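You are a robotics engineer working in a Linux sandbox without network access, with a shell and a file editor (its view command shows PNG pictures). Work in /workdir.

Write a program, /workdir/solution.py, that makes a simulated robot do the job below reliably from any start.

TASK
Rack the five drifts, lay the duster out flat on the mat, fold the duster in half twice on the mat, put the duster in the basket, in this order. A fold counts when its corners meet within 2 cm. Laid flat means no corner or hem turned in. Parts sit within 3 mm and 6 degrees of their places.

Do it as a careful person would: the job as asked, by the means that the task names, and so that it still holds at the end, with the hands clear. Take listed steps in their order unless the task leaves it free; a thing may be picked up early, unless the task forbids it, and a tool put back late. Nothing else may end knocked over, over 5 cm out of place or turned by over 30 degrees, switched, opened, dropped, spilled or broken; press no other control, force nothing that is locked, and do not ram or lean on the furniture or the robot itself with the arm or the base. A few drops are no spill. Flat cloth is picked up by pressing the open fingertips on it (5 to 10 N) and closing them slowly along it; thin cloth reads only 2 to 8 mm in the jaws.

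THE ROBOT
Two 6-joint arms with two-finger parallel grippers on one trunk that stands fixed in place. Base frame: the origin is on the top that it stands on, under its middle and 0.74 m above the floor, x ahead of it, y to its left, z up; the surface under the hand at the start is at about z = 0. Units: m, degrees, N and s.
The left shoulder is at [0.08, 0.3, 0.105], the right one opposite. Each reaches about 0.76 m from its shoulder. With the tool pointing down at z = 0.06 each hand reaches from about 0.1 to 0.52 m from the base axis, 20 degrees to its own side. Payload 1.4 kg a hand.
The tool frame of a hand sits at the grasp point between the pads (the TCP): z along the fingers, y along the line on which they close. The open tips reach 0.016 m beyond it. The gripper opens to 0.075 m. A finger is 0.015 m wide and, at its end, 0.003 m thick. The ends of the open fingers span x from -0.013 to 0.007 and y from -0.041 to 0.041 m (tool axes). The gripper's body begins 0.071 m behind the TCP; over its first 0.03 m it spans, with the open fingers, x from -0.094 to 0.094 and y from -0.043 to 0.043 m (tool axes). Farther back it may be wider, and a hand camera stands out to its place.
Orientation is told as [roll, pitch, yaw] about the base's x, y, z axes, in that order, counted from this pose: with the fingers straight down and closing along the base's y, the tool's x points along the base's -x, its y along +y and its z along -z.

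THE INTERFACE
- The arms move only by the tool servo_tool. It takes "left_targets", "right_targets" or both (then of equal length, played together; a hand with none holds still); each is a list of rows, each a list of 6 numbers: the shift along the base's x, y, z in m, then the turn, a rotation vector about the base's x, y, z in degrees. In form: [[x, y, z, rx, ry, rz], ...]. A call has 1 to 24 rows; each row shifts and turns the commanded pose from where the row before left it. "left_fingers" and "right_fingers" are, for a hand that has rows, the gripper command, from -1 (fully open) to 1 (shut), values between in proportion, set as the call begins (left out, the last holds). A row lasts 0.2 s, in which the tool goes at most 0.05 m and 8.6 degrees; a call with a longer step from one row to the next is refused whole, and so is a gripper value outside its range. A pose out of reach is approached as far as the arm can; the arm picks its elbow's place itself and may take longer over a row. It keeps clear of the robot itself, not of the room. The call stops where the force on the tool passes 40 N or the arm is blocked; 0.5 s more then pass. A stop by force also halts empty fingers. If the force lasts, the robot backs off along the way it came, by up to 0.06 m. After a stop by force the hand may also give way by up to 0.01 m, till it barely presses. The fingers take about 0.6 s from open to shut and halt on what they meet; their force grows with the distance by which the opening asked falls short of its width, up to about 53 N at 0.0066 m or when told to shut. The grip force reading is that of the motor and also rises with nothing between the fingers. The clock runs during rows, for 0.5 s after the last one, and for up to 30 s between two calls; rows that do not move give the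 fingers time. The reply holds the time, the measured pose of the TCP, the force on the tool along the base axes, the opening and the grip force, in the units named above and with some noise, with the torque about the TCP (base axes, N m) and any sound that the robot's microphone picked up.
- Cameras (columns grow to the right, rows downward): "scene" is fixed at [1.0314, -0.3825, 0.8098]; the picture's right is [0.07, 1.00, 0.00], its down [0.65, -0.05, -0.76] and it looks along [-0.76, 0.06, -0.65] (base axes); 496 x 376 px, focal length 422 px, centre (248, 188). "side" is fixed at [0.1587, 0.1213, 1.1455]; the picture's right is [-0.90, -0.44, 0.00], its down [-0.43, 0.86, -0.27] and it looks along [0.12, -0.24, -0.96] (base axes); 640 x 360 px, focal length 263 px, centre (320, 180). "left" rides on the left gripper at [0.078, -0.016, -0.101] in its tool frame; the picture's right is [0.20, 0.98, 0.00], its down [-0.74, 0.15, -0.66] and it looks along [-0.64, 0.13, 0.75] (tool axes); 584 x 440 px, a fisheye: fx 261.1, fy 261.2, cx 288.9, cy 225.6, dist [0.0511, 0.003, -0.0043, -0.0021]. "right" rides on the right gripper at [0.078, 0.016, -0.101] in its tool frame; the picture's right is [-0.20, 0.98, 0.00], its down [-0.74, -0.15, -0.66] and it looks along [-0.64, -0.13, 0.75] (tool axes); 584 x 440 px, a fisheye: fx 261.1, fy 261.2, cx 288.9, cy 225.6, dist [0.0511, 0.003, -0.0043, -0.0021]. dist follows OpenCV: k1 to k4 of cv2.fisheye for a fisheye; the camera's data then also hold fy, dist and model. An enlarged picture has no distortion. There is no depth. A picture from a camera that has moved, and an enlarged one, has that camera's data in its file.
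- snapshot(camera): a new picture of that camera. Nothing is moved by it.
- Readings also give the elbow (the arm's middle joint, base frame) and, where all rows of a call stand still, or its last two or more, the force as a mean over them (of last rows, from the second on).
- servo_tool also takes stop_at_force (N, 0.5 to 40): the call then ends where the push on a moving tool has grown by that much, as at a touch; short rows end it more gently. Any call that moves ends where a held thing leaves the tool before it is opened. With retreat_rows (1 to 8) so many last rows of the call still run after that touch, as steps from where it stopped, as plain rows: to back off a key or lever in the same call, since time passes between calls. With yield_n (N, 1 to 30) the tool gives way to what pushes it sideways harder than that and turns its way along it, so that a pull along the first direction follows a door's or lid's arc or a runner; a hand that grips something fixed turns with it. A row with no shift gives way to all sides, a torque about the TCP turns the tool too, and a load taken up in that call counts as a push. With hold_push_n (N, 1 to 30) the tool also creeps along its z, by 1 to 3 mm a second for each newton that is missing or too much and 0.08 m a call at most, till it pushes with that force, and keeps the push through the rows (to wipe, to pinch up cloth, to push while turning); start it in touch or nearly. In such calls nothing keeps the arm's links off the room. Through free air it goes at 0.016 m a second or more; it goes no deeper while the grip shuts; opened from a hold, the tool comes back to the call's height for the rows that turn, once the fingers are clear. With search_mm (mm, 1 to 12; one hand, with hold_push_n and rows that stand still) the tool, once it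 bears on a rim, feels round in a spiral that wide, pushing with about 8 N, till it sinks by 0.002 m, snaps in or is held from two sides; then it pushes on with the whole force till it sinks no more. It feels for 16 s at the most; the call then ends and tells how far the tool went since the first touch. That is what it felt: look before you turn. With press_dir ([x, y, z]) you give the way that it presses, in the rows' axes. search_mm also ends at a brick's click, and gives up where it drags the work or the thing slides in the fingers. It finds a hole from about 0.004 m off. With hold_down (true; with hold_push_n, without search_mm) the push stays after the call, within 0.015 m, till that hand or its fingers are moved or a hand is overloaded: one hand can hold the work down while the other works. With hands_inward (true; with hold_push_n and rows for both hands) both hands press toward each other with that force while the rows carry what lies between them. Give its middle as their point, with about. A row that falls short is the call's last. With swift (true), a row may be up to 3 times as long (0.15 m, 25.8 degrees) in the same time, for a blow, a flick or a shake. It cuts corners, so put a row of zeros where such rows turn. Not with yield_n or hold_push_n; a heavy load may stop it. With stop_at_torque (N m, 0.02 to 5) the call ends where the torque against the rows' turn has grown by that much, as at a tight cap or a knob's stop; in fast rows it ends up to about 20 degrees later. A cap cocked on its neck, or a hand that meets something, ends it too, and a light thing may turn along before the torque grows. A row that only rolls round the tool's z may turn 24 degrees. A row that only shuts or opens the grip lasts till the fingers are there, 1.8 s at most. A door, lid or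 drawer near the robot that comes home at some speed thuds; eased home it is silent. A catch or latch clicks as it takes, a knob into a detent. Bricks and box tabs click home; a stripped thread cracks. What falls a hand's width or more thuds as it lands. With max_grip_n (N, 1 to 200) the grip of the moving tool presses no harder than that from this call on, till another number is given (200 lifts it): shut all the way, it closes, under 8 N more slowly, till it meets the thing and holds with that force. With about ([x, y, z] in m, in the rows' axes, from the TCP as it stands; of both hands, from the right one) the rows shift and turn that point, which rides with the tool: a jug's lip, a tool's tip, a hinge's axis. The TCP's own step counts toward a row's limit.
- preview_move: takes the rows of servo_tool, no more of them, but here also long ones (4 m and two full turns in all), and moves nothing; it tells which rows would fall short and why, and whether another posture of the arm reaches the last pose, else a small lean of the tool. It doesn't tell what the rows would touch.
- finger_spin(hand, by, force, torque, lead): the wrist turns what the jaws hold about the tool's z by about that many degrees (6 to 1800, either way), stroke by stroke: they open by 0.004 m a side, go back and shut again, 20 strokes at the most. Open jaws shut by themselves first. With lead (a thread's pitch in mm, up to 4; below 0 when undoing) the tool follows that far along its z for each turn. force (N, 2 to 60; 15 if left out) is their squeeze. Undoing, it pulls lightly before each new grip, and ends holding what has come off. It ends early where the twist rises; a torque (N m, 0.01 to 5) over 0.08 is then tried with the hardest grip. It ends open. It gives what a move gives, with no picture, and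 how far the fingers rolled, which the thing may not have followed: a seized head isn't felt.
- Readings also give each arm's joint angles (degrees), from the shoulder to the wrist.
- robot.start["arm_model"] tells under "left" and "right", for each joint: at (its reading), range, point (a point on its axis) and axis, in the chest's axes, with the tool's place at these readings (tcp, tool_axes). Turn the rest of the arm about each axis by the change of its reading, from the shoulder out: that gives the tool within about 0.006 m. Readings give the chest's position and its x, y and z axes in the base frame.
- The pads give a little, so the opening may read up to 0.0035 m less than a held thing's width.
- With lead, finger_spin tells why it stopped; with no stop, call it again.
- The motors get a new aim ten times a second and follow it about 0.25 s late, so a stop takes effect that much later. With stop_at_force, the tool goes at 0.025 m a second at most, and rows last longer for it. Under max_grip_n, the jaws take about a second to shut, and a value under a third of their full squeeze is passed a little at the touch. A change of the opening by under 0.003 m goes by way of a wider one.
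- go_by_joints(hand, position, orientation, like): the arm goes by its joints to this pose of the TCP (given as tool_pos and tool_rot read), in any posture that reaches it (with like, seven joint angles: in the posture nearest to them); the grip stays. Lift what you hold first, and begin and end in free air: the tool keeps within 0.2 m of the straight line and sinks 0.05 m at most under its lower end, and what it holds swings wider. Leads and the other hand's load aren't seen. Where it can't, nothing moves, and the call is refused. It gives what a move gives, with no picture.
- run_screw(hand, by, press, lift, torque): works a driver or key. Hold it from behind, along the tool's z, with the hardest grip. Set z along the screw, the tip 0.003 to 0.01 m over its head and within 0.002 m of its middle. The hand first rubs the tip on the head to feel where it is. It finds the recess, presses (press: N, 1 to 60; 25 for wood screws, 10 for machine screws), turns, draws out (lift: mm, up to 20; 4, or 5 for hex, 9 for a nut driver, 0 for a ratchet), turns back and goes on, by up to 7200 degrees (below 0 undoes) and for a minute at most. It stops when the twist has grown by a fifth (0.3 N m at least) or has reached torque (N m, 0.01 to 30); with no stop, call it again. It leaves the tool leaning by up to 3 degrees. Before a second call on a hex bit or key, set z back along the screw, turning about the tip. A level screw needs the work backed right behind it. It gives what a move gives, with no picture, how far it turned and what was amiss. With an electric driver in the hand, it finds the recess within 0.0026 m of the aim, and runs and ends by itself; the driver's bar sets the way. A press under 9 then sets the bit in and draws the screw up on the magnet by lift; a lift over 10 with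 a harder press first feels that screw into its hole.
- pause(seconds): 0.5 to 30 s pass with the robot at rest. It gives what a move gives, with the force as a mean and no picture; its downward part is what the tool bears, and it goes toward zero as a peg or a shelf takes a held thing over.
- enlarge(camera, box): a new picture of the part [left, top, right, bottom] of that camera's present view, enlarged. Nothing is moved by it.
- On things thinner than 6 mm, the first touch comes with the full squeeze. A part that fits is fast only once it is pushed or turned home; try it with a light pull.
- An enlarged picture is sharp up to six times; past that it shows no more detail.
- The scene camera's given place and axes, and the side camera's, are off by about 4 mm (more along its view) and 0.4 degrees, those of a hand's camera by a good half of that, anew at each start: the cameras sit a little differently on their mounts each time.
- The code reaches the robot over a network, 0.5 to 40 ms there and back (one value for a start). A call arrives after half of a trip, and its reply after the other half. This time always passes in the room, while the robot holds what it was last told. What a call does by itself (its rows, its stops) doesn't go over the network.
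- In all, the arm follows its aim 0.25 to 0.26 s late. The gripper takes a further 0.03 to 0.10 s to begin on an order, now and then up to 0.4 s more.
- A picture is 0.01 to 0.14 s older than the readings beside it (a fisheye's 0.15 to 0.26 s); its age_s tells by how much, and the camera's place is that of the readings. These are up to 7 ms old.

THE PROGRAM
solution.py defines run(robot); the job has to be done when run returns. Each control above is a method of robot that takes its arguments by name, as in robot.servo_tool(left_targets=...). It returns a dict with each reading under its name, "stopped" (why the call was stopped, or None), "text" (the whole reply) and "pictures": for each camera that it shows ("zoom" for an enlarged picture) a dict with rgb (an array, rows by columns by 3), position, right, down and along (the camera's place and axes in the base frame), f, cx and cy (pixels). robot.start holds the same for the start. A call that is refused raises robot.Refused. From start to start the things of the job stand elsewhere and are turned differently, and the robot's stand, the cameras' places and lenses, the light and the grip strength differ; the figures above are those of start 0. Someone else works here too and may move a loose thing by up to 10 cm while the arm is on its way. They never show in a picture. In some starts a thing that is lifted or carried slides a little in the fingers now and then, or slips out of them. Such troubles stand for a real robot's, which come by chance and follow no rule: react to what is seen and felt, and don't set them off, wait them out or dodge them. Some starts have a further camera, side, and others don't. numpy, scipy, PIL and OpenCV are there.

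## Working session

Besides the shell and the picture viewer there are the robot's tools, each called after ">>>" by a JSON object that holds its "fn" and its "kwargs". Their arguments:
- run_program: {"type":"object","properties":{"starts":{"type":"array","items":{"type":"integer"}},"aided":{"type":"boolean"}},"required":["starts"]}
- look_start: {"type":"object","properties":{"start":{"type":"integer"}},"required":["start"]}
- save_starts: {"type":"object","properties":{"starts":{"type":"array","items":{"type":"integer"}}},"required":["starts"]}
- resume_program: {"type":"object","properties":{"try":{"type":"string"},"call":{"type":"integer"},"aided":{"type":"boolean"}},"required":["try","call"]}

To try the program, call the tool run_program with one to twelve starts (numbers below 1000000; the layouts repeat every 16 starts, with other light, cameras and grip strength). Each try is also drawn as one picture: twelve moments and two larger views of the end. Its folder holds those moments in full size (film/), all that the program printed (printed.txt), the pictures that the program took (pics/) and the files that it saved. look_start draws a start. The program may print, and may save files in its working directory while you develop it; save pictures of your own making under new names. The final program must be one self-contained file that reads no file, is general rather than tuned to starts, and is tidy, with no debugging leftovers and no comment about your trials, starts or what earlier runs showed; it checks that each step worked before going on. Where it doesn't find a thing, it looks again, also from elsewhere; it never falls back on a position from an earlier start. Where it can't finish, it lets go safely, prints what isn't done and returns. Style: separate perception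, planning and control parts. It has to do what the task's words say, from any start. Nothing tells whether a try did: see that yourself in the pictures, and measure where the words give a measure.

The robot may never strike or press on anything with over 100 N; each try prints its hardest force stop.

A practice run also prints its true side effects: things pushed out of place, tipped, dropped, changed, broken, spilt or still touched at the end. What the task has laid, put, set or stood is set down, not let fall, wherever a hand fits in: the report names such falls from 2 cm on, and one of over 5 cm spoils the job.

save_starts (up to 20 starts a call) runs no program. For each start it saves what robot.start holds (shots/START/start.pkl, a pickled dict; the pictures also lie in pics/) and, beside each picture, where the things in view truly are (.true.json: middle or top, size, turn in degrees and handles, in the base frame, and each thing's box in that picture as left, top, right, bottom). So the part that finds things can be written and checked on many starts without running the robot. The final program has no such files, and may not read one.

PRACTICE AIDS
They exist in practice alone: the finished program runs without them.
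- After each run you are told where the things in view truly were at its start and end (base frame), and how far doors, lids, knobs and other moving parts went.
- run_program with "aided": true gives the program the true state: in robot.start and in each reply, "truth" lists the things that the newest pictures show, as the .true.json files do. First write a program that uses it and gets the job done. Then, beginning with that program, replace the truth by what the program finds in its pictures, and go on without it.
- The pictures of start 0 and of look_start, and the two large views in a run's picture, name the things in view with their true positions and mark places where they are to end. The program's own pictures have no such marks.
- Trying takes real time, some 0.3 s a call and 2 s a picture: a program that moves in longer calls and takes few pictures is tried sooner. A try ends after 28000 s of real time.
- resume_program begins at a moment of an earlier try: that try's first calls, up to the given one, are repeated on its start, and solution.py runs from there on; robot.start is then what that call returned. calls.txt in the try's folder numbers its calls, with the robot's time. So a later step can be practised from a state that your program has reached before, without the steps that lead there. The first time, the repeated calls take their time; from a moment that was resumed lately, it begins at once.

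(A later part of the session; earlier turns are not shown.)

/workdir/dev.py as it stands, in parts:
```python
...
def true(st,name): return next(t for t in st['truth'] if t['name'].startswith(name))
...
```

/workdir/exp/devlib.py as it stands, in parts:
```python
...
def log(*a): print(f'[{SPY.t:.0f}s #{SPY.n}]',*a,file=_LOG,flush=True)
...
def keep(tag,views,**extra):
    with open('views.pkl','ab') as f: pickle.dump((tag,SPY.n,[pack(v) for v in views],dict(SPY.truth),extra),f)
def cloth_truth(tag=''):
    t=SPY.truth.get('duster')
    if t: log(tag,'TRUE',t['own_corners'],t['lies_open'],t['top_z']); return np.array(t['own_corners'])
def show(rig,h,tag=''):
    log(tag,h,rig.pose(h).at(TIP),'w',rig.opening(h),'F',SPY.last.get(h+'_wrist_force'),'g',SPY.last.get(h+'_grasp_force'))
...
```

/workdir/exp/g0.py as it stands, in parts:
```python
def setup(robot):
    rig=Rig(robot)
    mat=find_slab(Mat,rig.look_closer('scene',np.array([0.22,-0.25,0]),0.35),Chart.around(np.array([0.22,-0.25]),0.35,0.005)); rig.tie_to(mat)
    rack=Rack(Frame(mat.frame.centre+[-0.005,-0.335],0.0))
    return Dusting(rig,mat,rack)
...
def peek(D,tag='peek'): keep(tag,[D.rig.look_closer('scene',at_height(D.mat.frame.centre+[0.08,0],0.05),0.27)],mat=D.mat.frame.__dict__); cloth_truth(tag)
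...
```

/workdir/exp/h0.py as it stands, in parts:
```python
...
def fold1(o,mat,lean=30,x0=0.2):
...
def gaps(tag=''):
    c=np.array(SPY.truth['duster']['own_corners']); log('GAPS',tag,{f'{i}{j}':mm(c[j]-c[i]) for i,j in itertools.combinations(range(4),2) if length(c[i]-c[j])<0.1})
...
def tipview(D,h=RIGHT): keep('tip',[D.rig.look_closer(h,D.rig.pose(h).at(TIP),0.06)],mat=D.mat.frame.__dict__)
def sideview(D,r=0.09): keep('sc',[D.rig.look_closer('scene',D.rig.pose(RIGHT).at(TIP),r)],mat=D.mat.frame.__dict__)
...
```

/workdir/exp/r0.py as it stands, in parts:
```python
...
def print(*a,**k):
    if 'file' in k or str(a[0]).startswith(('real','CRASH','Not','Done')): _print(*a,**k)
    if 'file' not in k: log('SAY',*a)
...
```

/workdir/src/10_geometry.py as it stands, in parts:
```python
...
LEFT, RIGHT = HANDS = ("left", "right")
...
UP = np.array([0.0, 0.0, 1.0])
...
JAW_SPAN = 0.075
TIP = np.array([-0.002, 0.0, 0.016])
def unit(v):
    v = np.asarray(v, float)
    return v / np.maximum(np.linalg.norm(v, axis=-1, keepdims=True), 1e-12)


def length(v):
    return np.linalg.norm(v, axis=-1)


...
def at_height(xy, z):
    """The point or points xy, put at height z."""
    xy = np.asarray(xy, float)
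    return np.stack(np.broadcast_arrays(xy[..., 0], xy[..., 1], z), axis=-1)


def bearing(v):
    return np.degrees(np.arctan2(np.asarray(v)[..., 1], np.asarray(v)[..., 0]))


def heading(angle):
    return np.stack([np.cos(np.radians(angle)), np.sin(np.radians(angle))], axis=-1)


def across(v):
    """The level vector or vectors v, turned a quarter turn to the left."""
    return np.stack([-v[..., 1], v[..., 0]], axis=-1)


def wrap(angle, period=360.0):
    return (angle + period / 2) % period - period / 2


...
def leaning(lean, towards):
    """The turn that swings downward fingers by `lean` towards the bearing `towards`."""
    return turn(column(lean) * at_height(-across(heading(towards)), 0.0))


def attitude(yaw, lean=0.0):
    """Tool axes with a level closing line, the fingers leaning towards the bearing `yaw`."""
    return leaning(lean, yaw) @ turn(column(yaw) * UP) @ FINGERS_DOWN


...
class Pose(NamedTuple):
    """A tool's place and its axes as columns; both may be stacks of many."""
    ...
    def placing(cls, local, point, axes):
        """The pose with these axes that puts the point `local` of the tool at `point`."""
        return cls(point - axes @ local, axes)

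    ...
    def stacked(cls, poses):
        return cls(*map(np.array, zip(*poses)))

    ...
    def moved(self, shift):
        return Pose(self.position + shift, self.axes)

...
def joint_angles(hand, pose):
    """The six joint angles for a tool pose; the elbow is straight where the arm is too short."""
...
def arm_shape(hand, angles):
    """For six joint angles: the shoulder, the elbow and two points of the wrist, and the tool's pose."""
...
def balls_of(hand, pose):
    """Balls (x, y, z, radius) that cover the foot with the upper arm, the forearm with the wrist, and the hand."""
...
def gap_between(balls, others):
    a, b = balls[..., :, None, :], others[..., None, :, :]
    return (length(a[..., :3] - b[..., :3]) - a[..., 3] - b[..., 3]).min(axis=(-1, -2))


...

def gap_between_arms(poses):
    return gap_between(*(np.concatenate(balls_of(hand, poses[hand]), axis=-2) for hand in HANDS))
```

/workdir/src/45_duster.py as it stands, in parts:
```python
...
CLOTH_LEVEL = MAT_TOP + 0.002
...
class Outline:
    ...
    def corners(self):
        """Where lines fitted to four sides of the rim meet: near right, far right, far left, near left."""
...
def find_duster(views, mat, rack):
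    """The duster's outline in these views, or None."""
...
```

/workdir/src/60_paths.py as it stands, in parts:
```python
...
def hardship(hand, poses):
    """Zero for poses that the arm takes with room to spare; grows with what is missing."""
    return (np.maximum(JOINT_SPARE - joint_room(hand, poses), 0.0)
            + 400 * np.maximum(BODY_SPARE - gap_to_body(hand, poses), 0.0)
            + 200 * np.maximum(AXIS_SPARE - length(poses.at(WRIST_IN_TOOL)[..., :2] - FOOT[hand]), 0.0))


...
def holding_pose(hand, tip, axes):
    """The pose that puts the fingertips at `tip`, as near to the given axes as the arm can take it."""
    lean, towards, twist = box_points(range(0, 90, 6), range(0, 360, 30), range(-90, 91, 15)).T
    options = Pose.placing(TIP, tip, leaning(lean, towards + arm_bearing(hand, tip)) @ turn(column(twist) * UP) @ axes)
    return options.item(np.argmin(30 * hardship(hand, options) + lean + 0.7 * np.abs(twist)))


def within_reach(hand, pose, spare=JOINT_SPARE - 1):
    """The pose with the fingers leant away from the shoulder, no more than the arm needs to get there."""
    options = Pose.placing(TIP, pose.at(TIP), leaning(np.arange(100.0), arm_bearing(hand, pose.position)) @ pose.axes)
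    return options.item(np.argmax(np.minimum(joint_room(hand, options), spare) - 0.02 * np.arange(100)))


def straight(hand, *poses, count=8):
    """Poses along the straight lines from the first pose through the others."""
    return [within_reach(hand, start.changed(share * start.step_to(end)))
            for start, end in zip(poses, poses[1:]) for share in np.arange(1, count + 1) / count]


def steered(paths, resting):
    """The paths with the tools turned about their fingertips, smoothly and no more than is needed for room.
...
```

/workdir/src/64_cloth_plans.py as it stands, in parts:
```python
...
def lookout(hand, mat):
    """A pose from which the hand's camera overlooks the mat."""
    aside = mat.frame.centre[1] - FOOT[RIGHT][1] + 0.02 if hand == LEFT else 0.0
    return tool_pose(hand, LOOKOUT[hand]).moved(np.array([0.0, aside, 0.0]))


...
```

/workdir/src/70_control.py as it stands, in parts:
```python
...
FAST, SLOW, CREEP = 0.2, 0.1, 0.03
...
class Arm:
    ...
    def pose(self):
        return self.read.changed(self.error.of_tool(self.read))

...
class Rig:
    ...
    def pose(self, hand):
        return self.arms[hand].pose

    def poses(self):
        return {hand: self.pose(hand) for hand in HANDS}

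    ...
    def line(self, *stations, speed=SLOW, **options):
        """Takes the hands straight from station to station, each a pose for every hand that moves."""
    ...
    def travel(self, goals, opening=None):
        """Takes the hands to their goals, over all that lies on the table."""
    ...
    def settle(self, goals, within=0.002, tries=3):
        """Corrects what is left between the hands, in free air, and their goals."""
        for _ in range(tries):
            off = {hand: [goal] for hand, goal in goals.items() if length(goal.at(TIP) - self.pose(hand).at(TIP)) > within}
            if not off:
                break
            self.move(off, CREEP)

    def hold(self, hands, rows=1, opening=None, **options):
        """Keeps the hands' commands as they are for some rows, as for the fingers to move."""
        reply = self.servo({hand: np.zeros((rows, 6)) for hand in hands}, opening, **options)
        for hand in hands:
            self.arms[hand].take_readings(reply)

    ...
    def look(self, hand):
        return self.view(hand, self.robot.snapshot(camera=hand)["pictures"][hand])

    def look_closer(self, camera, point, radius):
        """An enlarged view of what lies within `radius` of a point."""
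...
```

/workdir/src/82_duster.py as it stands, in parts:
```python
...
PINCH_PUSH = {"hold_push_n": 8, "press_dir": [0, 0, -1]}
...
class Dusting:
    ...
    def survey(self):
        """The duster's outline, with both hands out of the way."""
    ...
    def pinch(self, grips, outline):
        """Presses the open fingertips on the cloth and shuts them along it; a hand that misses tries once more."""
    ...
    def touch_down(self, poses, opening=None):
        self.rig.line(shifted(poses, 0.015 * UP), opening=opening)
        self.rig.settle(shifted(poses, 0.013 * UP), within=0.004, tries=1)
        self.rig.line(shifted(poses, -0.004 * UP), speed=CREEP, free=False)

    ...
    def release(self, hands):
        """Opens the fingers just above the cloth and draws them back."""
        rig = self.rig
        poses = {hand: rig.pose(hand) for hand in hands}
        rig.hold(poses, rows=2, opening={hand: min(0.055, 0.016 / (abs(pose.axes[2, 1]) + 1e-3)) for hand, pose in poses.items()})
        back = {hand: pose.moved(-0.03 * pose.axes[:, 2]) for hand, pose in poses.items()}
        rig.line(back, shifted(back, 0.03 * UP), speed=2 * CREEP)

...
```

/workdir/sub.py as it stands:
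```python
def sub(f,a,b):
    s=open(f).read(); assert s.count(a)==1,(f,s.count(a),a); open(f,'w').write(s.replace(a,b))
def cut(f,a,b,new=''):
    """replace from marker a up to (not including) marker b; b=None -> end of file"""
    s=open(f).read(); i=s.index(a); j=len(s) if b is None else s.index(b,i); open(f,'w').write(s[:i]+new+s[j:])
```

```bash
cd /workdir && cat > exp/h5.py <<'E'
def closeup(D,r=0.2):
    p=(D.rig.pose(RIGHT).at(TIP)+D.rig.pose(LEFT).at(TIP))*[.5,.5,0.2]
    keep('sc',[D.rig.look_closer('scene',p,r)],mat=D.mat.frame.__dict__); cloth_truth(); log('gap',round(float(gap_between_arms(D.rig.poses())),3))
def glance(D,c,r,hands=()):
    v=[D.rig.look_closer('scene',at_height(c,0.0),r)]+[D.rig.look(h) for h in hands]; keep('gl',v,mat=D.mat.frame.__dict__); cloth_truth()
    return find_duster(v,D.mat,D.rack)
def extreme(o,b): return o.rim[np.argmax(o.rim@heading(b))]
def stack_pinch(D,c,yaw,depth=0.028,h=RIGHT):
    rig=D.rig; P=Pose.placing(TIP,at_height(c-depth*heading(yaw),CLOTH_LEVEL),attitude(yaw))
    rig.travel({h:within_reach(h,P.moved(0.045*UP))},opening=JAW_SPAN); rig.look(h)
    D.touch_down({h:P},0.074); rig.hold([h],rows=5,**PINCH_PUSH); tipview(D,h); rig.hold([h],rows=6,opening=0.0,**PINCH_PUSH); rig.hold([h],opening=0.0)
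    rig.line({h:rig.pose(h).moved(0.025*UP)},opening=0.0); show(rig,h); tipview(D,h); return P
def pair(l,r,z,lean=(35,22)):
    b=bearing(r-l)
    return {LEFT:holding_pose(LEFT,at_height(l,z),leaning(lean[0],b)@attitude(b-90)),RIGHT:holding_pose(RIGHT,at_height(r,z),leaning(lean[1],b+180)@attitude(b+55))}
def u_stations(l0,r0,P=(0.37,-0.19),w=-150.0):
    P=np.array(P); d=length(r0-l0); b0=bearing(r0-l0); sw=wrap(w+90-b0); mid=(l0+r0)/2
    st=lambda c,z,k=1.0: pair(c-d/2*heading(b0+k*sw),c+d/2*heading(b0+k*sw),z)
    at=lambda s,z: st(P+s*heading(w),z); top=P-0.03*heading(w)
    return [[st(mid+k*(top-mid),z,s) for k,z,s in ((0.1,0.06,0.1),(0.3,0.14,0.3),(0.7,0.27,0.7),(1,0.32,1))],[at(-0.01,0.295),at(0.12,0.225),at(0.19,0.14)]]
def main(robot):
    D=setup(robot); rig=D.rig
    o=D.survey(); m=fold1(o,D.mat,x0=0.225); D.pinch(m.grips,o)
    for s in m.stretches: rig.line(*s,speed=0.14,opening=0.0)
    D.release([RIGHT]); S=rig.pose(LEFT).at(TIP)
    rig.travel({RIGHT:lookout(RIGHT,D.mat)},opening=JAW_SPAN)
    aside={LEFT:Pose.placing(TIP,at_height(S,0.02),leaning(52.0,-40.0)@attitude(-115.0))}
    rig.line(aside); rig.settle(aside,0.004)
    o=glance(D,S[:2]+[0.07,-0.12],0.2,[RIGHT]); gaps('fold1')
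    stack_pinch(D,extreme(o,45),45.0); closeup(D)
    for s in u_stations(*(rig.pose(h).at(TIP)[:2] for h in HANDS)): log(rig.line(*s,speed=0.14,opening=0.0)); closeup(D)
    w=-150.0; o=glance(D,np.array([0.35,-0.2]),0.14); r,l=extreme(o,w+135),extreme(o,w-135); log('TAIL',r,l)
    e=unit(r-l); d=-across(e)
    r,l=r+0.019*(d-e),l+0.03*d+0.012*e
    rig.line(*(pair(l+s*d,r+s*d,z) for s,z in ((0.125,0.125),(0.05,0.09),(0.005,0.04))),speed=0.12); rig.settle(pair(l,r,0.03),0.003); closeup(D,0.13)
    rig.line(pair(l,r,0.018),speed=CREEP); closeup(D,0.13)
    D.release(HANDS); o=D.survey(); gaps('fold2'); glance(D,o.middle,0.12)
    stack_pinch(D,extreme(o,w+135),w+135)
    rig.line({RIGHT:within_reach(RIGHT,rig.pose(RIGHT).moved(np.array([-0.05,0,0.22])))}); sideview(D,0.25); gaps('hang')
E
./mk r0 f1 g0 h0 h5 && python3 - <<'E'
from dev import *
exec(open('exp/h5.py').read())
for st in u_stations(np.array([0.27,-0.125]),np.array([0.385,-0.115])):
    for s in st: print(round(float(gap_between_arms(s)),3),[(joint_angles(h,s[h]).round(),round(float(hardship(h,s[h])),1)) for h in HANDS])
s=pair(np.array([0.33,-0.14]),np.array([0.39,-0.245]),0.018); print(gap_between_arms(s))
E
```

```text
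0.017 [(array([ 77.,  46.,  59.,  65., 124., -18.]), 0.0), (array([ 26.,  34.,  72.,  76.,  80., -30.]), 0.0)]
0.033 [(array([ 75.,  37.,  56.,  67., 120., -35.]), 0.0), (array([ 19.,  21.,  73.,  75.,  76., -24.]), 0.0)]
0.071 [(array([ 67.,  27.,  46.,  69., 106., -68.]), 0.0), (array([  6.,   8.,  64.,  76.,  66., -10.]), 0.0)]
0.089 [(array([ 59.,  25.,  42.,  66.,  90., -92.]), 0.0), (array([-3.,  4., 63., 71., 59.,  3.]), 0.0)]
0.089 [(array([ 62.,  20.,  56.,  57.,  92., -89.]), 0.0), (array([-4.,  3., 67., 75., 60.,  1.]), 0.0)]
0.063 [(array([ 78.,  36.,  40.,  70., 100., -75.]), 0.0), (array([-18., -19.,  97.,  78.,  63., -15.]), 0.0)]
0.039 [(array([ 83.,  36.,  58.,  53.,  93., -65.]), 0.0), (array([-18., -22., 115.,  78.,  77., -30.]), 0.0)]
0.08649953623880616
```

```bash
cd /workdir && python3 - <<'E'
from sub import *
sub('src/10_geometry.py','''def gap_between_arms(poses):
    return gap_between(*(np.concatenate(balls_of(hand, poses[hand]), axis=-2) for hand in HANDS))''','''def gap_between_arms(poses):
    """The room between the two arms; the hands, whose corners stick out of their balls, count as closer."""
    left, right = (balls_of(hand, poses[hand]) for hand in HANDS)
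    return np.minimum(gap_between(np.concatenate(left, axis=-2), np.concatenate(right, axis=-2)),
                      gap_between(left[2], right[2]) - 0.024)''')
sub('exp/h5.py','((0.1,0.06,0.1),(0.3,0.14,0.3),(0.7,0.27,0.7),(1,0.32,1))','((0.3,0.14,0.4),(0.7,0.27,0.8),(1,0.32,1))')
E
./mk r0 f1 g0 h0 h5 && python3 - <<'E'
from dev import *
exec(open('exp/h5.py').read())
l,r=np.array([0.27,-0.125]),np.array([0.385,-0.115])
now={LEFT:Pose.placing(TIP,at_height(l,0.02),leaning(52.0,-40.0)@attitude(-115.0)),RIGHT:Pose.placing(TIP,at_height(r,0.03),attitude(45.0))}
print(gap_between_arms(now))
for stations in u_stations(l,r):
    paths={h:straight(h,now[h],*(s[h] for s in stations),count=2+6//len(stations)) for h in stations[0]}
    t=time.time(); paths=steered(paths,now); print(time.time()-t)
    print(gap_between_arms({h:Pose.stacked(p) for h,p in paths.items()}).round(3),[np.degrees(np.arccos(-Pose.stacked(p).axes[:,2,2])).round() for p in paths.values()])
    now={h:p[-1] for h,p in paths.items()}
E
```

```text
0.0427862464434576
0.2816500663757324
[0.039 0.038 0.038 0.038 0.038 0.043 0.051 0.062 0.063 0.063 0.064 0.066] [array([48., 45., 42., 38., 39., 40., 41., 42., 43., 45., 46., 48.]), array([ 5., 11., 16., 22., 26., 31., 36., 42., 44., 46., 48., 50.])]
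0.4674062728881836
[0.065 0.065 0.065 0.065 0.064 0.055 0.047 0.038 0.04  0.041 0.039 0.038] [array([47., 47., 47., 47., 44., 41., 38., 35., 34., 34., 34., 34.]), array([49., 47., 46., 45., 42., 40., 38., 35., 31., 26., 21., 17.])]
```

>>> {"fn": "resume_program", "kwargs": {"try": "020_start65", "call": 424, "aided": true}}

```text
start 65: the program ran to its end; ended at 654 s after 76 calls; force stops 0; side effects: duster is still touched; picture: runs/031_start65/film.png
truly, at the start (base frame, m): red bearing drift middle [0.152, -0.767, 0.025], turned -18.0 degrees; purple bearing drift middle [0.293, -0.684, 0.025], turned -36.0 degrees; blue bearing drift middle [0.386, -0.652, 0.025], turned -118.0 degrees; green bearing drift middle [0.416, -0.795, 0.025], turned 64.0 degrees; orange bearing drift middle [0.275, -0.807, 0.025], turned 154.0 degrees; duster middle [0.312, -0.309, 0.023], its own corners [[0.254, -0.363, 0.004], [0.213, -0.281, 0.007], [0.404, -0.32, 0.004], [0.34, -0.403, 0.004]], 23% lying open; mat top [0.22, -0.3, 0.003], turned 90.0 degrees; cloth basket top [0.254, 0.107, 0.004], turned 85.0 degrees; basket middle [0.254, 0.107, 0.02], turned 85.0 degrees
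truly, at the end (base frame, m): red bearing drift middle [0.227, -0.683, 0.033], turned -66.0 degrees; purple bearing drift middle [0.202, -0.651, 0.017], turned 43.0 degrees; blue bearing drift middle [0.227, -0.587, 0.033], turned -128.0 degrees; green bearing drift middle [0.175, -0.663, 0.033], turned 9.0 degrees; orange bearing drift middle [0.175, -0.607, 0.033], turned 152.0 degrees; duster middle [0.251, -0.259, 0.18], its own corners [[0.303, -0.271, 0.286], [0.286, -0.266, 0.277], [0.343, -0.274, 0.024], [0.301, -0.27, 0.272]], 11% lying open; mat top [0.22, -0.3, 0.003], turned 90.0 degrees; cloth basket top [0.254, 0.107, 0.004], turned 85.0 degrees; basket middle [0.254, 0.107, 0.02], turned 85.0 degrees
real 241 cpu 8
```

```bash
cd /workdir && ./show 5 330 | grep -v TRUE
```

```text
031_start65
[560s #15]   press {'left': ([257.2, -133.7, 10.3], 8.2), 'right': ([256.5, -393.0, 9.7], 11.4)}
[568s #19]   pinched {'left': 0.003, 'right': 0.0022}
[583s #27] GAPS fold1 {'01': [-27.0, 5.0, -3.0], '23': [7.0, -9.0, -5.0]}
[595s #34]   press {'right': ([384.8, -104.4, 4.1], 9.5)}
[604s #39]  right [ 0.382 -0.102  0.028] w 0.0035 F [-0.9, -0.3, -2.1] g 12.2
[604s #42] gap 0.042
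[608s #43] True
[608s #44] gap 0.056
[612s #45] True
[612s #46] gap 0.037
[612s #47] TAIL [ 0.341 -0.283] [ 0.262 -0.154]
[621s #52] gap 0.054
[623s #54] gap 0.051
[632s #61] GAPS fold2 {'01': [-9.0, 11.0, -10.0], '02': [-26.0, -51.0, -9.0], '03': [-11.0, -16.0, -11.0], '12': [-17.0, -62.0, 1.0], '13': [-2.0, -27.0, -1.0], '23': [15
[642s #67]   press {'right': ([315.5, -253.7, 8.8], 11.4)}
[651s #72]  right [ 0.32  -0.254  0.041] w 0.0045 F [0.5, -0.8, -1.0] g 16.8
[654s #76] GAPS hang {'01': [-17.0, 5.0, -9.0], '03': [-2.0, 1.0, -14.0], '13': [15.0, -4.0, -5.0]}
```

View /workdir/my/m.png

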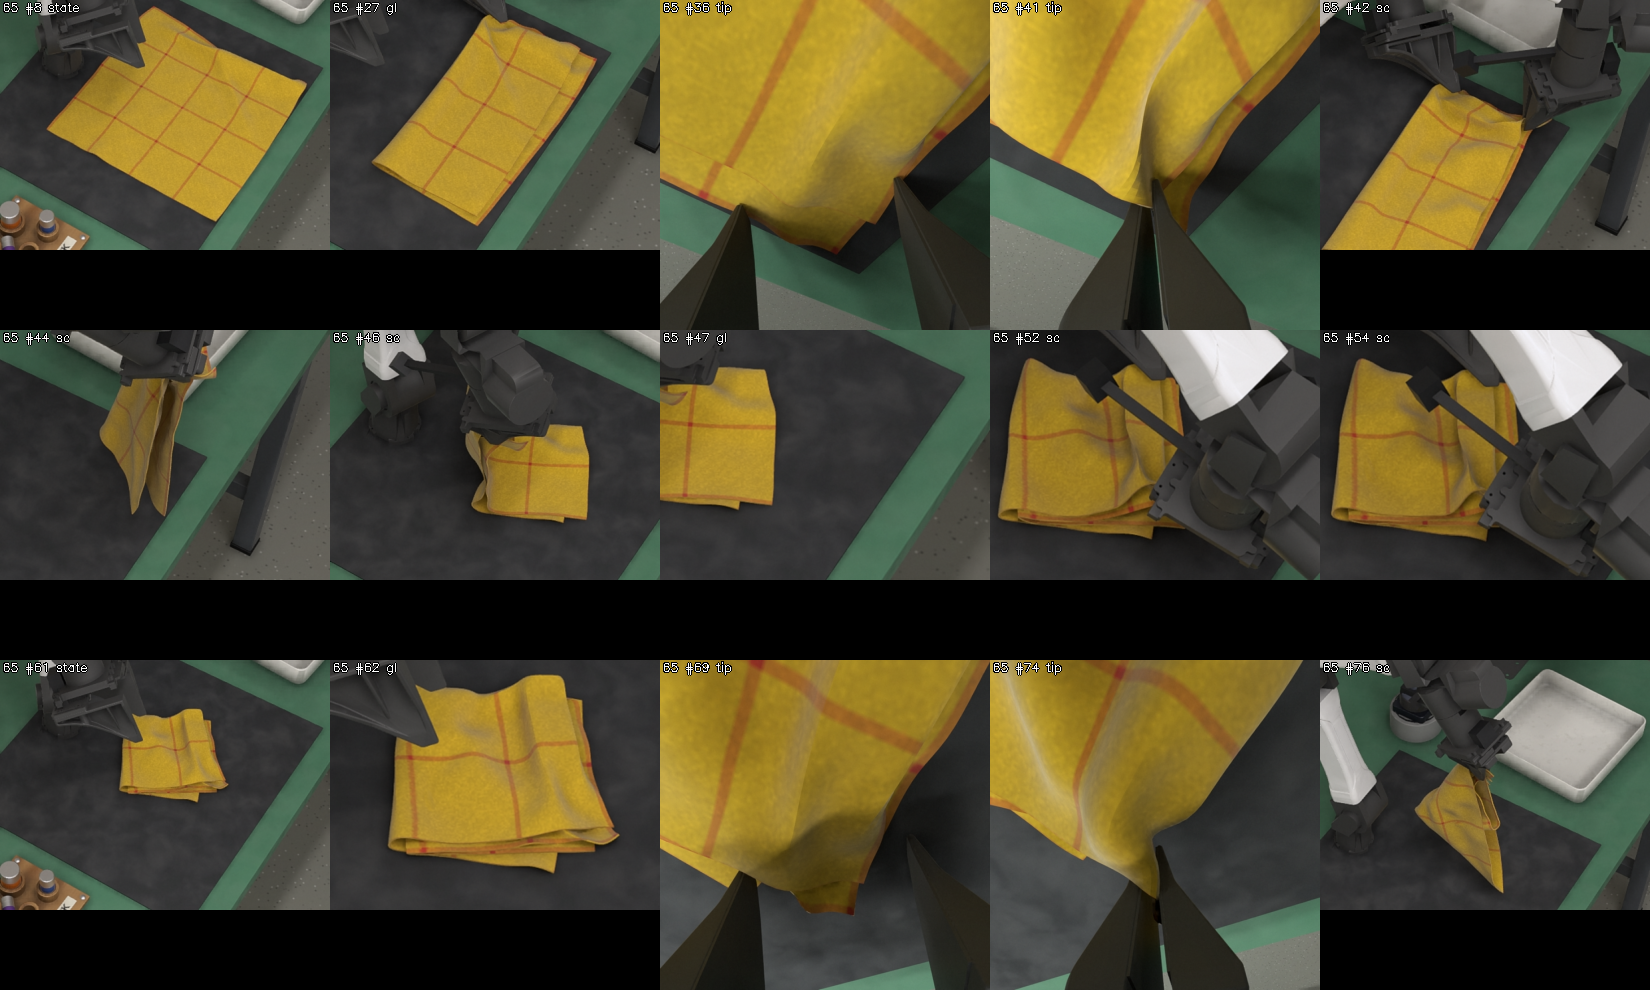

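```bash
cd /workdir
cat > exp/h6.py <<'E'
def roll_fold(D,c,bow=0.08,z=0.05,lean=35.0):
    rig=D.rig; a,b=c[2],c[1]; d=unit(b-a); n=unit(c[3]-c[2]); M=(a+b)/2+0.02*n
    st=lambda th,z,yaw,k:{RIGHT:holding_pose(RIGHT,at_height(M-0.13*np.cos(np.radians(th))*d+bow*np.sin(np.radians(th))*n,z),leaning(k*lean,90.0)@attitude(float(yaw)))}
    for s in (st(45,z,25,.3),st(90,z,-15,.7),st(130,z,-45,1),st(165,0.04,-45,1),st(180,0.022,-45,1)):
        rig.line(s); peek(D)
    D.release([RIGHT]); o=D.survey(); gaps('fold2'); glance(D,o.middle,0.12); return o
def main(robot):
    D=setup(robot); rig=D.rig
    o=D.survey(); c=o.corners(); gaps(); stack_pinch(D,c[2],45.0); roll_fold(D,c)
E
./mk r0 f1 g0 h0 h5 h6
```

```text
(no output)
```

>>> {"fn": "resume_program", "kwargs": {"try": "021_start65", "call": 448, "aided": true}}

```text
start 65: the program ran to its end; ended at 624 s after 40 calls; force stops 0; side effects: none; picture: runs/032_start65/film.png
truly, at the start (base frame, m): red bearing drift middle [0.152, -0.767, 0.025], turned -18.0 degrees; purple bearing drift middle [0.293, -0.684, 0.025], turned -36.0 degrees; blue bearing drift middle [0.386, -0.652, 0.025], turned -118.0 degrees; green bearing drift middle [0.416, -0.795, 0.025], turned 64.0 degrees; orange bearing drift middle [0.275, -0.807, 0.025], turned 154.0 degrees; duster middle [0.312, -0.309, 0.023], its own corners [[0.254, -0.363, 0.004], [0.213, -0.281, 0.007], [0.404, -0.32, 0.004], [0.34, -0.403, 0.004]], 23% lying open; mat top [0.22, -0.3, 0.003], turned 90.0 degrees; cloth basket top [0.254, 0.107, 0.004], turned 85.0 degrees; basket middle [0.254, 0.107, 0.02], turned 85.0 degrees
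truly, at the end (base frame, m): red bearing drift middle [0.227, -0.683, 0.033], turned -66.0 degrees; purple bearing drift middle [0.202, -0.651, 0.017], turned 43.0 degrees; blue bearing drift middle [0.227, -0.587, 0.033], turned -128.0 degrees; green bearing drift middle [0.175, -0.663, 0.033], turned 9.0 degrees; orange bearing drift middle [0.175, -0.607, 0.033], turned 152.0 degrees; duster middle [0.318, -0.331, 0.016], its own corners [[0.369, -0.417, 0.012], [0.37, -0.416, 0.014], [0.394, -0.401, 0.008], [0.376, -0.397, 0.004]], 24% lying open; mat top [0.22, -0.3, 0.003], turned 90.0 degrees; cloth basket top [0.254, 0.107, 0.004], turned 85.0 degrees; basket middle [0.254, 0.107, 0.02], turned 85.0 degrees
real 82 cpu 3
```

```bash
cd /workdir && ./show 5 330
```

```text
032_start65
[583s #8] STATE TRUE [[0.384, -0.105, 0.007], [0.377, -0.103, 0.006], [0.381, -0.418, 0.008], [0.368, -0.408, 0.005]] 0.49 0.024
[583s #8] GAPS  {'01': [-7.0, 2.0, -1.0], '23': [-13.0, 10.0, -3.0]}
[597s #15]   press {'right': ([353.6, -107.7, 8.9], 10.5)}
[606s #20]  right [ 0.355 -0.101  0.031] w 0.003 F [-0.5, 1.3, -1.2] g 53.0
[608s #24] peek TRUE [[0.33, -0.173, 0.071], [0.332, -0.17, 0.065], [0.393, -0.4, 0.009], [0.376, -0.397, 0.005]] 0.38 0.075
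[611s #26] peek TRUE [[0.298, -0.27, 0.065], [0.302, -0.267, 0.06], [0.393, -0.4, 0.009], [0.376, -0.397, 0.005]] 0.32 0.073
[613s #28] peek TRUE [[0.319, -0.363, 0.063], [0.323, -0.362, 0.057], [0.393, -0.4, 0.009], [0.376, -0.397, 0.005]] 0.27 0.077
[615s #30] peek TRUE [[0.357, -0.405, 0.05], [0.361, -0.404, 0.044], [0.393, -0.4, 0.009], [0.376, -0.397, 0.005]] 0.24 0.066
[616s #32] peek TRUE [[0.376, -0.411, 0.031], [0.38, -0.41, 0.025], [0.394, -0.401, 0.008], [0.376, -0.397, 0.004]] 0.23 0.055
[624s #39] STATE TRUE [[0.369, -0.417, 0.012], [0.37, -0.416, 0.014], [0.394, -0.401, 0.008], [0.376, -0.397, 0.004]] 0.24 0.054
[624s #39] GAPS fold2 {'01': [1.0, 1.0, 2.0], '02': [25.0, 16.0, -4.0], '03': [7.0, 20.0, -8.0], '12': [24.0, 15.0, -6.0], '13': [6.0, 19.0, -10.0], '23': [-18.0, 4.0, -4
[624s #40]  TRUE [[0.369, -0.417, 0.012], [0.37, -0.416, 0.014], [0.394, -0.401, 0.008], [0.376, -0.397, 0.004]] 0.24 0.054
```

View /workdir/my/m.png

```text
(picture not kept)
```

```bash
cd /workdir
tail -42 runs/031_start65/calls.txt | head -12 | cut -c1-150; grep TRUE runs/031_start65/log.txt | cut -c1-170
```

```text
459 595.1 s snapshot
460 595.1 s enlarge
461 601.7 s servo_tool
462 602.4 s servo_tool
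463 603.8 s servo_tool
464 603.8 s snapshot
465 603.8 s enlarge
466 603.9 s enlarge
467 608.5 s servo_tool
468 608.5 s enlarge
469 612.5 s servo_tool
470 612.5 s enlarge
[549s #8] STATE TRUE [[0.123, -0.113, 0.004], [0.423, -0.123, 0.007], [0.428, -0.434, 0.009], [0.115, -0.428, 0.004]] 0.96 0.025
[583s #27]  TRUE [[0.419, -0.1, 0.007], [0.392, -0.095, 0.004], [0.408, -0.401, 0.009], [0.415, -0.41, 0.004]] 0.49 0.03
[604s #42]  TRUE [[0.405, -0.098, 0.039], [0.402, -0.111, 0.033], [0.419, -0.382, 0.008], [0.427, -0.382, 0.004]] 0.44 0.045
[608s #44]  TRUE [[0.463, -0.233, 0.35], [0.444, -0.246, 0.339], [0.403, -0.251, 0.053], [0.441, -0.237, 0.06]] 0.11 0.35
[612s #46]  TRUE [[0.279, -0.331, 0.15], [0.257, -0.346, 0.156], [0.331, -0.319, 0.006], [0.352, -0.298, 0.004]] 0.24 0.161
[612s #47]  TRUE [[0.279, -0.331, 0.15], [0.257, -0.346, 0.156], [0.331, -0.319, 0.006], [0.352, -0.298, 0.004]] 0.24 0.161
[621s #52]  TRUE [[0.359, -0.281, 0.014], [0.341, -0.292, 0.033], [0.331, -0.319, 0.006], [0.348, -0.294, 0.004]] 0.24 0.053
[623s #54]  TRUE [[0.348, -0.277, 0.02], [0.336, -0.292, 0.02], [0.331, -0.319, 0.004], [0.348, -0.294, 0.004]] 0.24 0.042
[632s #61] STATE TRUE [[0.357, -0.27, 0.015], [0.348, -0.259, 0.005], [0.331, -0.321, 0.006], [0.346, -0.286, 0.004]] 0.25 0.035
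[632s #62]  TRUE [[0.357, -0.27, 0.015], [0.348, -0.259, 0.005], [0.331, -0.321, 0.006], [0.346, -0.286, 0.004]] 0.25 0.035
```

```bash
cd /workdir && cat > exp/h6.py <<'E'
def u_stations(l0,r0,P=(0.44,-0.14),w=-150.0):
    P=np.array(P); d=length(r0-l0)-0.006; b0=bearing(r0-l0); sw=wrap(w+90-b0); mid=(l0+r0)/2
    st=lambda c,z,k=1.0: pair(c-d/2*heading(b0+k*sw),c+d/2*heading(b0+k*sw),z)
    at=lambda s,z: st(P+s*heading(w),z); top=P-0.015*heading(w)
    return [[st(mid+k*(top-mid),z,s) for k,z,s in ((0.2,0.14,0.4),(0.6,0.27,0.8),(1,0.305,1))],[at(0.0,0.27),at(0.12,0.2),at(0.26,0.14)]]
def main(robot):
    D=setup(robot); rig=D.rig
    for h in HANDS: rig.look(h)
    for s in u_stations(*(rig.pose(h).at(TIP)[:2] for h in HANDS)): log(rig.line(*s,speed=0.14,opening=0.0)); closeup(D); [rig.look(h) for h in HANDS]
    w=-150.0; o=glance(D,np.array([0.35,-0.2]),0.14); r,l=extreme(o,w+135),extreme(o,w-135); log('TAIL',r,l)
    e=unit(r-l); d=-across(e)
    r,l=r+0.033*d-0.016*e,l+0.035*d+0.022*e
    rig.line(*(pair(l+s*d,r+s*d,z) for s,z in ((0.115,0.125),(0.045,0.09),(0.005,0.04))),speed=0.12); [rig.look(h) for h in HANDS]; rig.settle(pair(l,r,0.03,(40,5)),0.003); tipview(D)
    rig.line(pair(l,r,0.018,(40,5)),speed=CREEP); closeup(D,0.13); show(rig,RIGHT); log(r)
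    D.release(HANDS); o=D.survey(); gaps('fold2'); glance(D,o.middle,0.12)
    stack_pinch(D,extreme(o,w+135),w+135,0.034)
    rig.line({RIGHT:within_reach(RIGHT,rig.pose(RIGHT).moved(np.array([-0.05,0,0.22])))}); sideview(D,0.25); gaps('hang')
E
./mk r0 f1 g0 h0 h5 h6
```

```text
(no output)
```

>>> {"fn": "resume_program", "kwargs": {"try": "031_start65", "call": 463, "aided": true}}

```text
start 65: the program ran to its end; ended at 659 s after 47 calls; force stops 0; side effects: duster is still touched; picture: runs/033_start65/film.png
truly, at the start (base frame, m): red bearing drift middle [0.152, -0.767, 0.025], turned -18.0 degrees; purple bearing drift middle [0.293, -0.684, 0.025], turned -36.0 degrees; blue bearing drift middle [0.386, -0.652, 0.025], turned -118.0 degrees; green bearing drift middle [0.416, -0.795, 0.025], turned 64.0 degrees; orange bearing drift middle [0.275, -0.807, 0.025], turned 154.0 degrees; duster middle [0.312, -0.309, 0.023], its own corners [[0.254, -0.363, 0.004], [0.213, -0.281, 0.007], [0.404, -0.32, 0.004], [0.34, -0.403, 0.004]], 23% lying open; mat top [0.22, -0.3, 0.003], turned 90.0 degrees; cloth basket top [0.254, 0.107, 0.004], turned 85.0 degrees; basket middle [0.254, 0.107, 0.02], turned 85.0 degrees
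truly, at the end (base frame, m): red bearing drift middle [0.227, -0.683, 0.033], turned -66.0 degrees; purple bearing drift middle [0.202, -0.651, 0.017], turned 43.0 degrees; blue bearing drift middle [0.227, -0.587, 0.033], turned -128.0 degrees; green bearing drift middle [0.175, -0.663, 0.033], turned 9.0 degrees; orange bearing drift middle [0.175, -0.607, 0.033], turned 152.0 degrees; duster middle [0.274, -0.205, 0.175], its own corners [[0.32, -0.224, 0.288], [0.301, -0.223, 0.293], [0.354, -0.268, 0.017], [0.321, -0.225, 0.272]], 12% lying open; mat top [0.22, -0.3, 0.003], turned 90.0 degrees; cloth basket top [0.238, 0.131, 0.004], turned 83.0 degrees; basket middle [0.238, 0.131, 0.02], turned 83.0 degrees
real 135 cpu 6
```

```bash
cd /workdir && ./show 5 330
```

```text
033_start65
[609s #6] True
[609s #7]  TRUE [[0.524, -0.171, 0.345], [0.507, -0.187, 0.332], [0.457, -0.195, 0.046], [0.493, -0.178, 0.056]] 0.12 0.345
[609s #7] gap 0.043
[614s #10] True
[614s #11]  TRUE [[0.281, -0.301, 0.121], [0.255, -0.317, 0.13], [0.385, -0.195, 0.004], [0.391, -0.209, 0.011]] 0.28 0.156
[614s #11] gap 0.038
[614s #14]  TRUE [[0.281, -0.302, 0.121], [0.255, -0.317, 0.13], [0.385, -0.195, 0.004], [0.391, -0.209, 0.011]] 0.29 0.156
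[614s #14] TAIL [ 0.378 -0.193] [ 0.324 -0.1  ]
[626s #22]   txt: the left forearm leant on something, up to 8 N
[626s #23]  TRUE [[0.377, -0.22, 0.005], [0.369, -0.213, 0.018], [0.385, -0.196, 0.004], [0.388, -0.195, 0.013]] 0.22 0.046
[626s #23] gap 0.033
[626s #23]  right [ 0.343 -0.195  0.019] w 0.0035 F [-3.1, 0.5, 0.6] g 12.1
[626s #23] [ 0.342 -0.196]
[627s #24]   txt: the left forearm leant on something, up to 10 N
[630s #25]   txt: the left forearm leant on something, up to 11 N
[636s #31] STATE TRUE [[0.376, -0.228, 0.004], [0.379, -0.215, 0.014], [0.385, -0.196, 0.004], [0.388, -0.196, 0.013]] 0.23 0.044
[636s #31] GAPS fold2 {'01': [3.0, 13.0, 10.0], '02': [9.0, 32.0, 0.0], '03': [12.0, 32.0, 9.0], '12': [6.0, 19.0, -10.0], '13': [9.0, 19.0, -1.0], '23': [3.0, 0.0, 9.0]}
[636s #32]  TRUE [[0.376, -0.228, 0.004], [0.379, -0.215, 0.014], [0.385, -0.196, 0.004], [0.388, -0.196, 0.013]] 0.23 0.044
[647s #38]   press {'right': ([338.5, -196.0, 8.3], 10.6)}
[656s #43]  right [ 0.335 -0.196  0.036] w 0.0057 F [0.5, -0.2, -1.0] g 8.9
[659s #47] GAPS hang {'01': [-19.0, 1.0, 5.0], '03': [1.0, -1.0, -16.0], '13': [20.0, -2.0, -21.0]}
```

View /workdir/my/m.png

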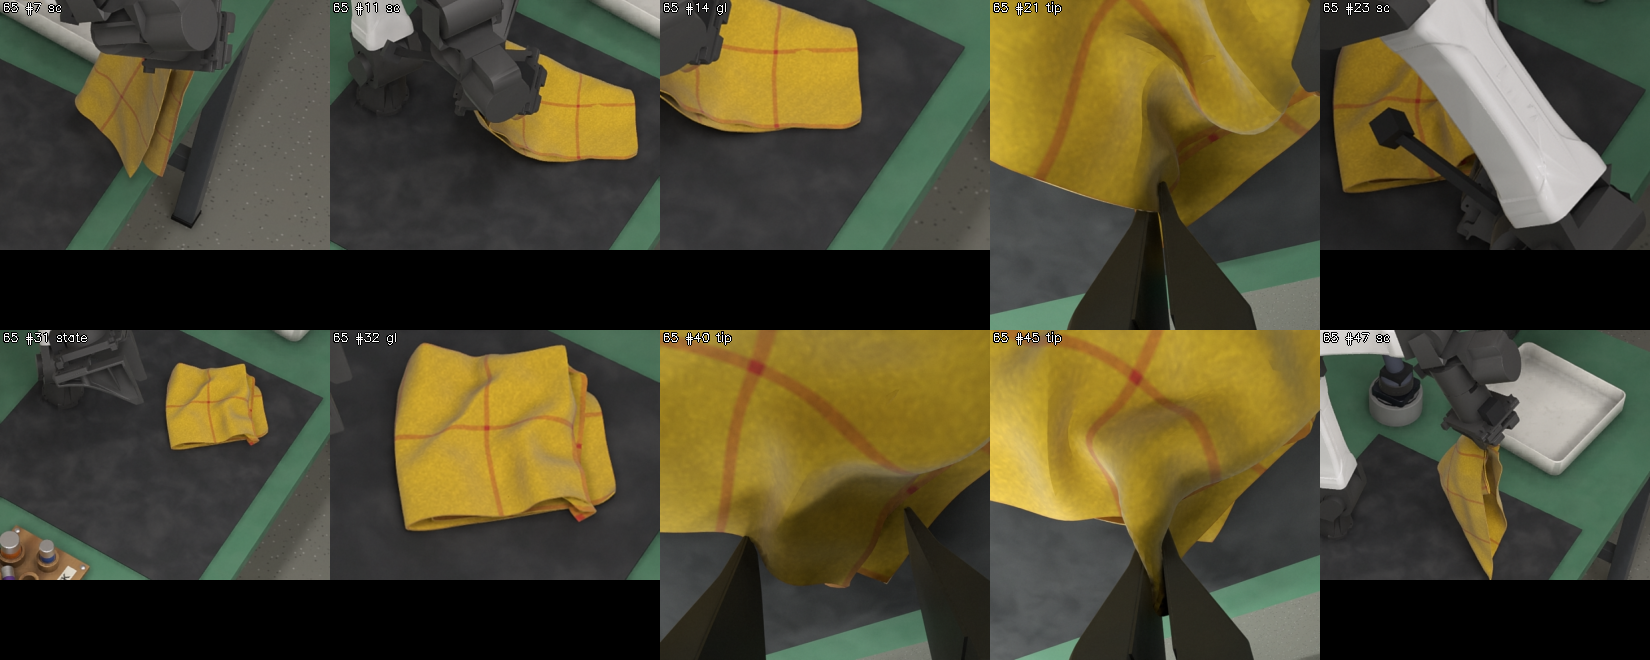

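```bash
cd /workdir
python3 - <<'E'
from dev import *
exec(open('exp/h5.py').read())
l,r=np.array([0.305,-0.137]),np.array([0.342,-0.196]); print(length(l-r))
now=pair(l,r,0.03,(40,5))
p=steered({h:straight(h,now[h],now[h].moved(-0.012*UP)) for h in HANDS},now)
for h in HANDS:
    P=p[h][-1]; print(np.degrees(np.arccos(-P.axes[2,2])),bearing(P.axes[:,2]),bearing(P.axes[:,1])-90,np.array(arm_shape(h,joint_angles(h,P))[0]).round(3))
E
python3 - <<'E'
import json,glob
for n in range(16):
    t=json.load(open(f'/workdir/shots/{n}/pics/000_scene.true.json'))['things']; c=json.load(open(f'/workdir/shots/{n}/pics/000_scene.json'))
    print(n,[round(x,2) for x in c['position']],[(x['name'],x.get('top') or x.get('centre'),x.get('turn',x.get('yaw'))) for x in t if x['name'] in('basket','mat','clipboard')])
E
```

```text
0.06964194138592061
77.65607607625346 -54.58417722063878 -128.8641577488117 [[ 0.066  0.281  0.105]
 [ 0.118  0.129  0.315]
 [ 0.145  0.052  0.076]
 [ 0.168 -0.017  0.059]]
57.52276974856145 112.1727592211408 -11.755254385788348 [[ 0.08  -0.302  0.105]
 [ 0.265 -0.317  0.292]
 [ 0.482 -0.334  0.164]
 [ 0.44  -0.331  0.104]]
0 [1.03, -0.38, 0.81] [('mat', [0.22, -0.3, 0.003], 90.0), ('clipboard', [-0.105, -0.72, 0.009], 176.0), ('basket', [0.241, 0.1, 0.02], 77.0)]
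1 [1.39, -0.57, 0.92] [('mat', [0.22, -0.3, 0.003], 90.0), ('basket', [0.254, 0.107, 0.02], 85.0)]
2 [0.87, -0.78, 0.79] [('mat', [0.22, -0.3, 0.003], 90.0), ('basket', [0.294, 0.088, 0.02], 102.0), ('clipboard', [-0.105, -0.72, 0.009], 176.0)]
3 [0.1, -1.19, 0.68] [('mat', [0.22, -0.3, 0.003], 90.0), ('basket', [0.209, 0.075, 0.02], 82.0)]
4 [0.83, -0.52, 0.95] [('mat', [0.22, -0.3, 0.003], 90.0), ('clipboard', [-0.105, -0.72, 0.009], 176.0), ('basket', [0.266, 0.083, 0.02], 102.0)]
5 [0.63, -0.82, 0.94] [('mat', [0.22, -0.3, 0.003], 90.0), ('basket', [0.271, 0.073, 0.02], 88.0)]
6 [0.99, 0.21, 0.78] [('mat', [0.22, -0.2, 0.003], 90.0), ('basket', [0.261, 0.221, 0.02], 83.0), ('clipboard', [-0.105, -0.62, 0.009], 176.0)]
7 [1.25, -0.06, 1.08] [('mat', [0.22, -0.3, 0.003], 90.0), ('basket', [0.292, 0.094, 0.02], 69.0), ('clipboard', [-0.105, -0.72, 0.009], 176.0)]
8 [0.85, -0.43, 0.96] [('mat', [0.22, -0.3, 0.003], 90.0), ('basket', [0.259, 0.119, 0.02], 99.0), ('clipboard', [-0.105, -0.72, 0.009], 176.0)]
9 [0.95, -0.73, 0.68] [('mat', [0.22, -0.3, 0.003], 90.0), ('clipboard', [-0.105, -0.72, 0.009], 176.0), ('basket', [0.21, 0.082, 0.02], 98.0)]
10 [1.01, -0.19, 0.81] [('mat', [0.22, -0.3, 0.003], 90.0), ('basket', [0.304, 0.116, 0.02], 77.0), ('clipboard', [-0.105, -0.72, 0.009], 176.0)]
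11 [0.42, -0.9, 0.96] [('mat', [0.22, -0.3, 0.003], 90.0), ('clipboard', [-0.105, -0.72, 0.009], 176.0), ('basket', [0.289, 0.095, 0.02], 95.0)]
12 [0.93, 0.2, 0.84] [('mat', [0.22, -0.2, 0.003], 90.0), ('basket', [0.308, 0.207, 0.02], 91.0), ('clipboard', [-0.105, -0.62, 0.009], 176.0)]
13 [1.17, -1.07, 0.89] [('mat', [0.22, -0.3, 0.003], 90.0), ('basket', [0.285, 0.118, 0.02], 52.0)]
14 [0.92, -0.34, 0.92] [('mat', [0.22, -0.2, 0.003], 90.0), ('basket', [0.302, 0.218, 0.02], 92.0), ('clipboard', [-0.105, -0.62, 0.009], 176.0)]
15 [0.87, -0.71, 0.75] [('mat', [0.22, -0.2, 0.003], 90.0), ('basket', [0.25, 0.217, 0.02], 89.0), ('clipboard', [-0.105, -0.62, 0.009], 176.0)]
```

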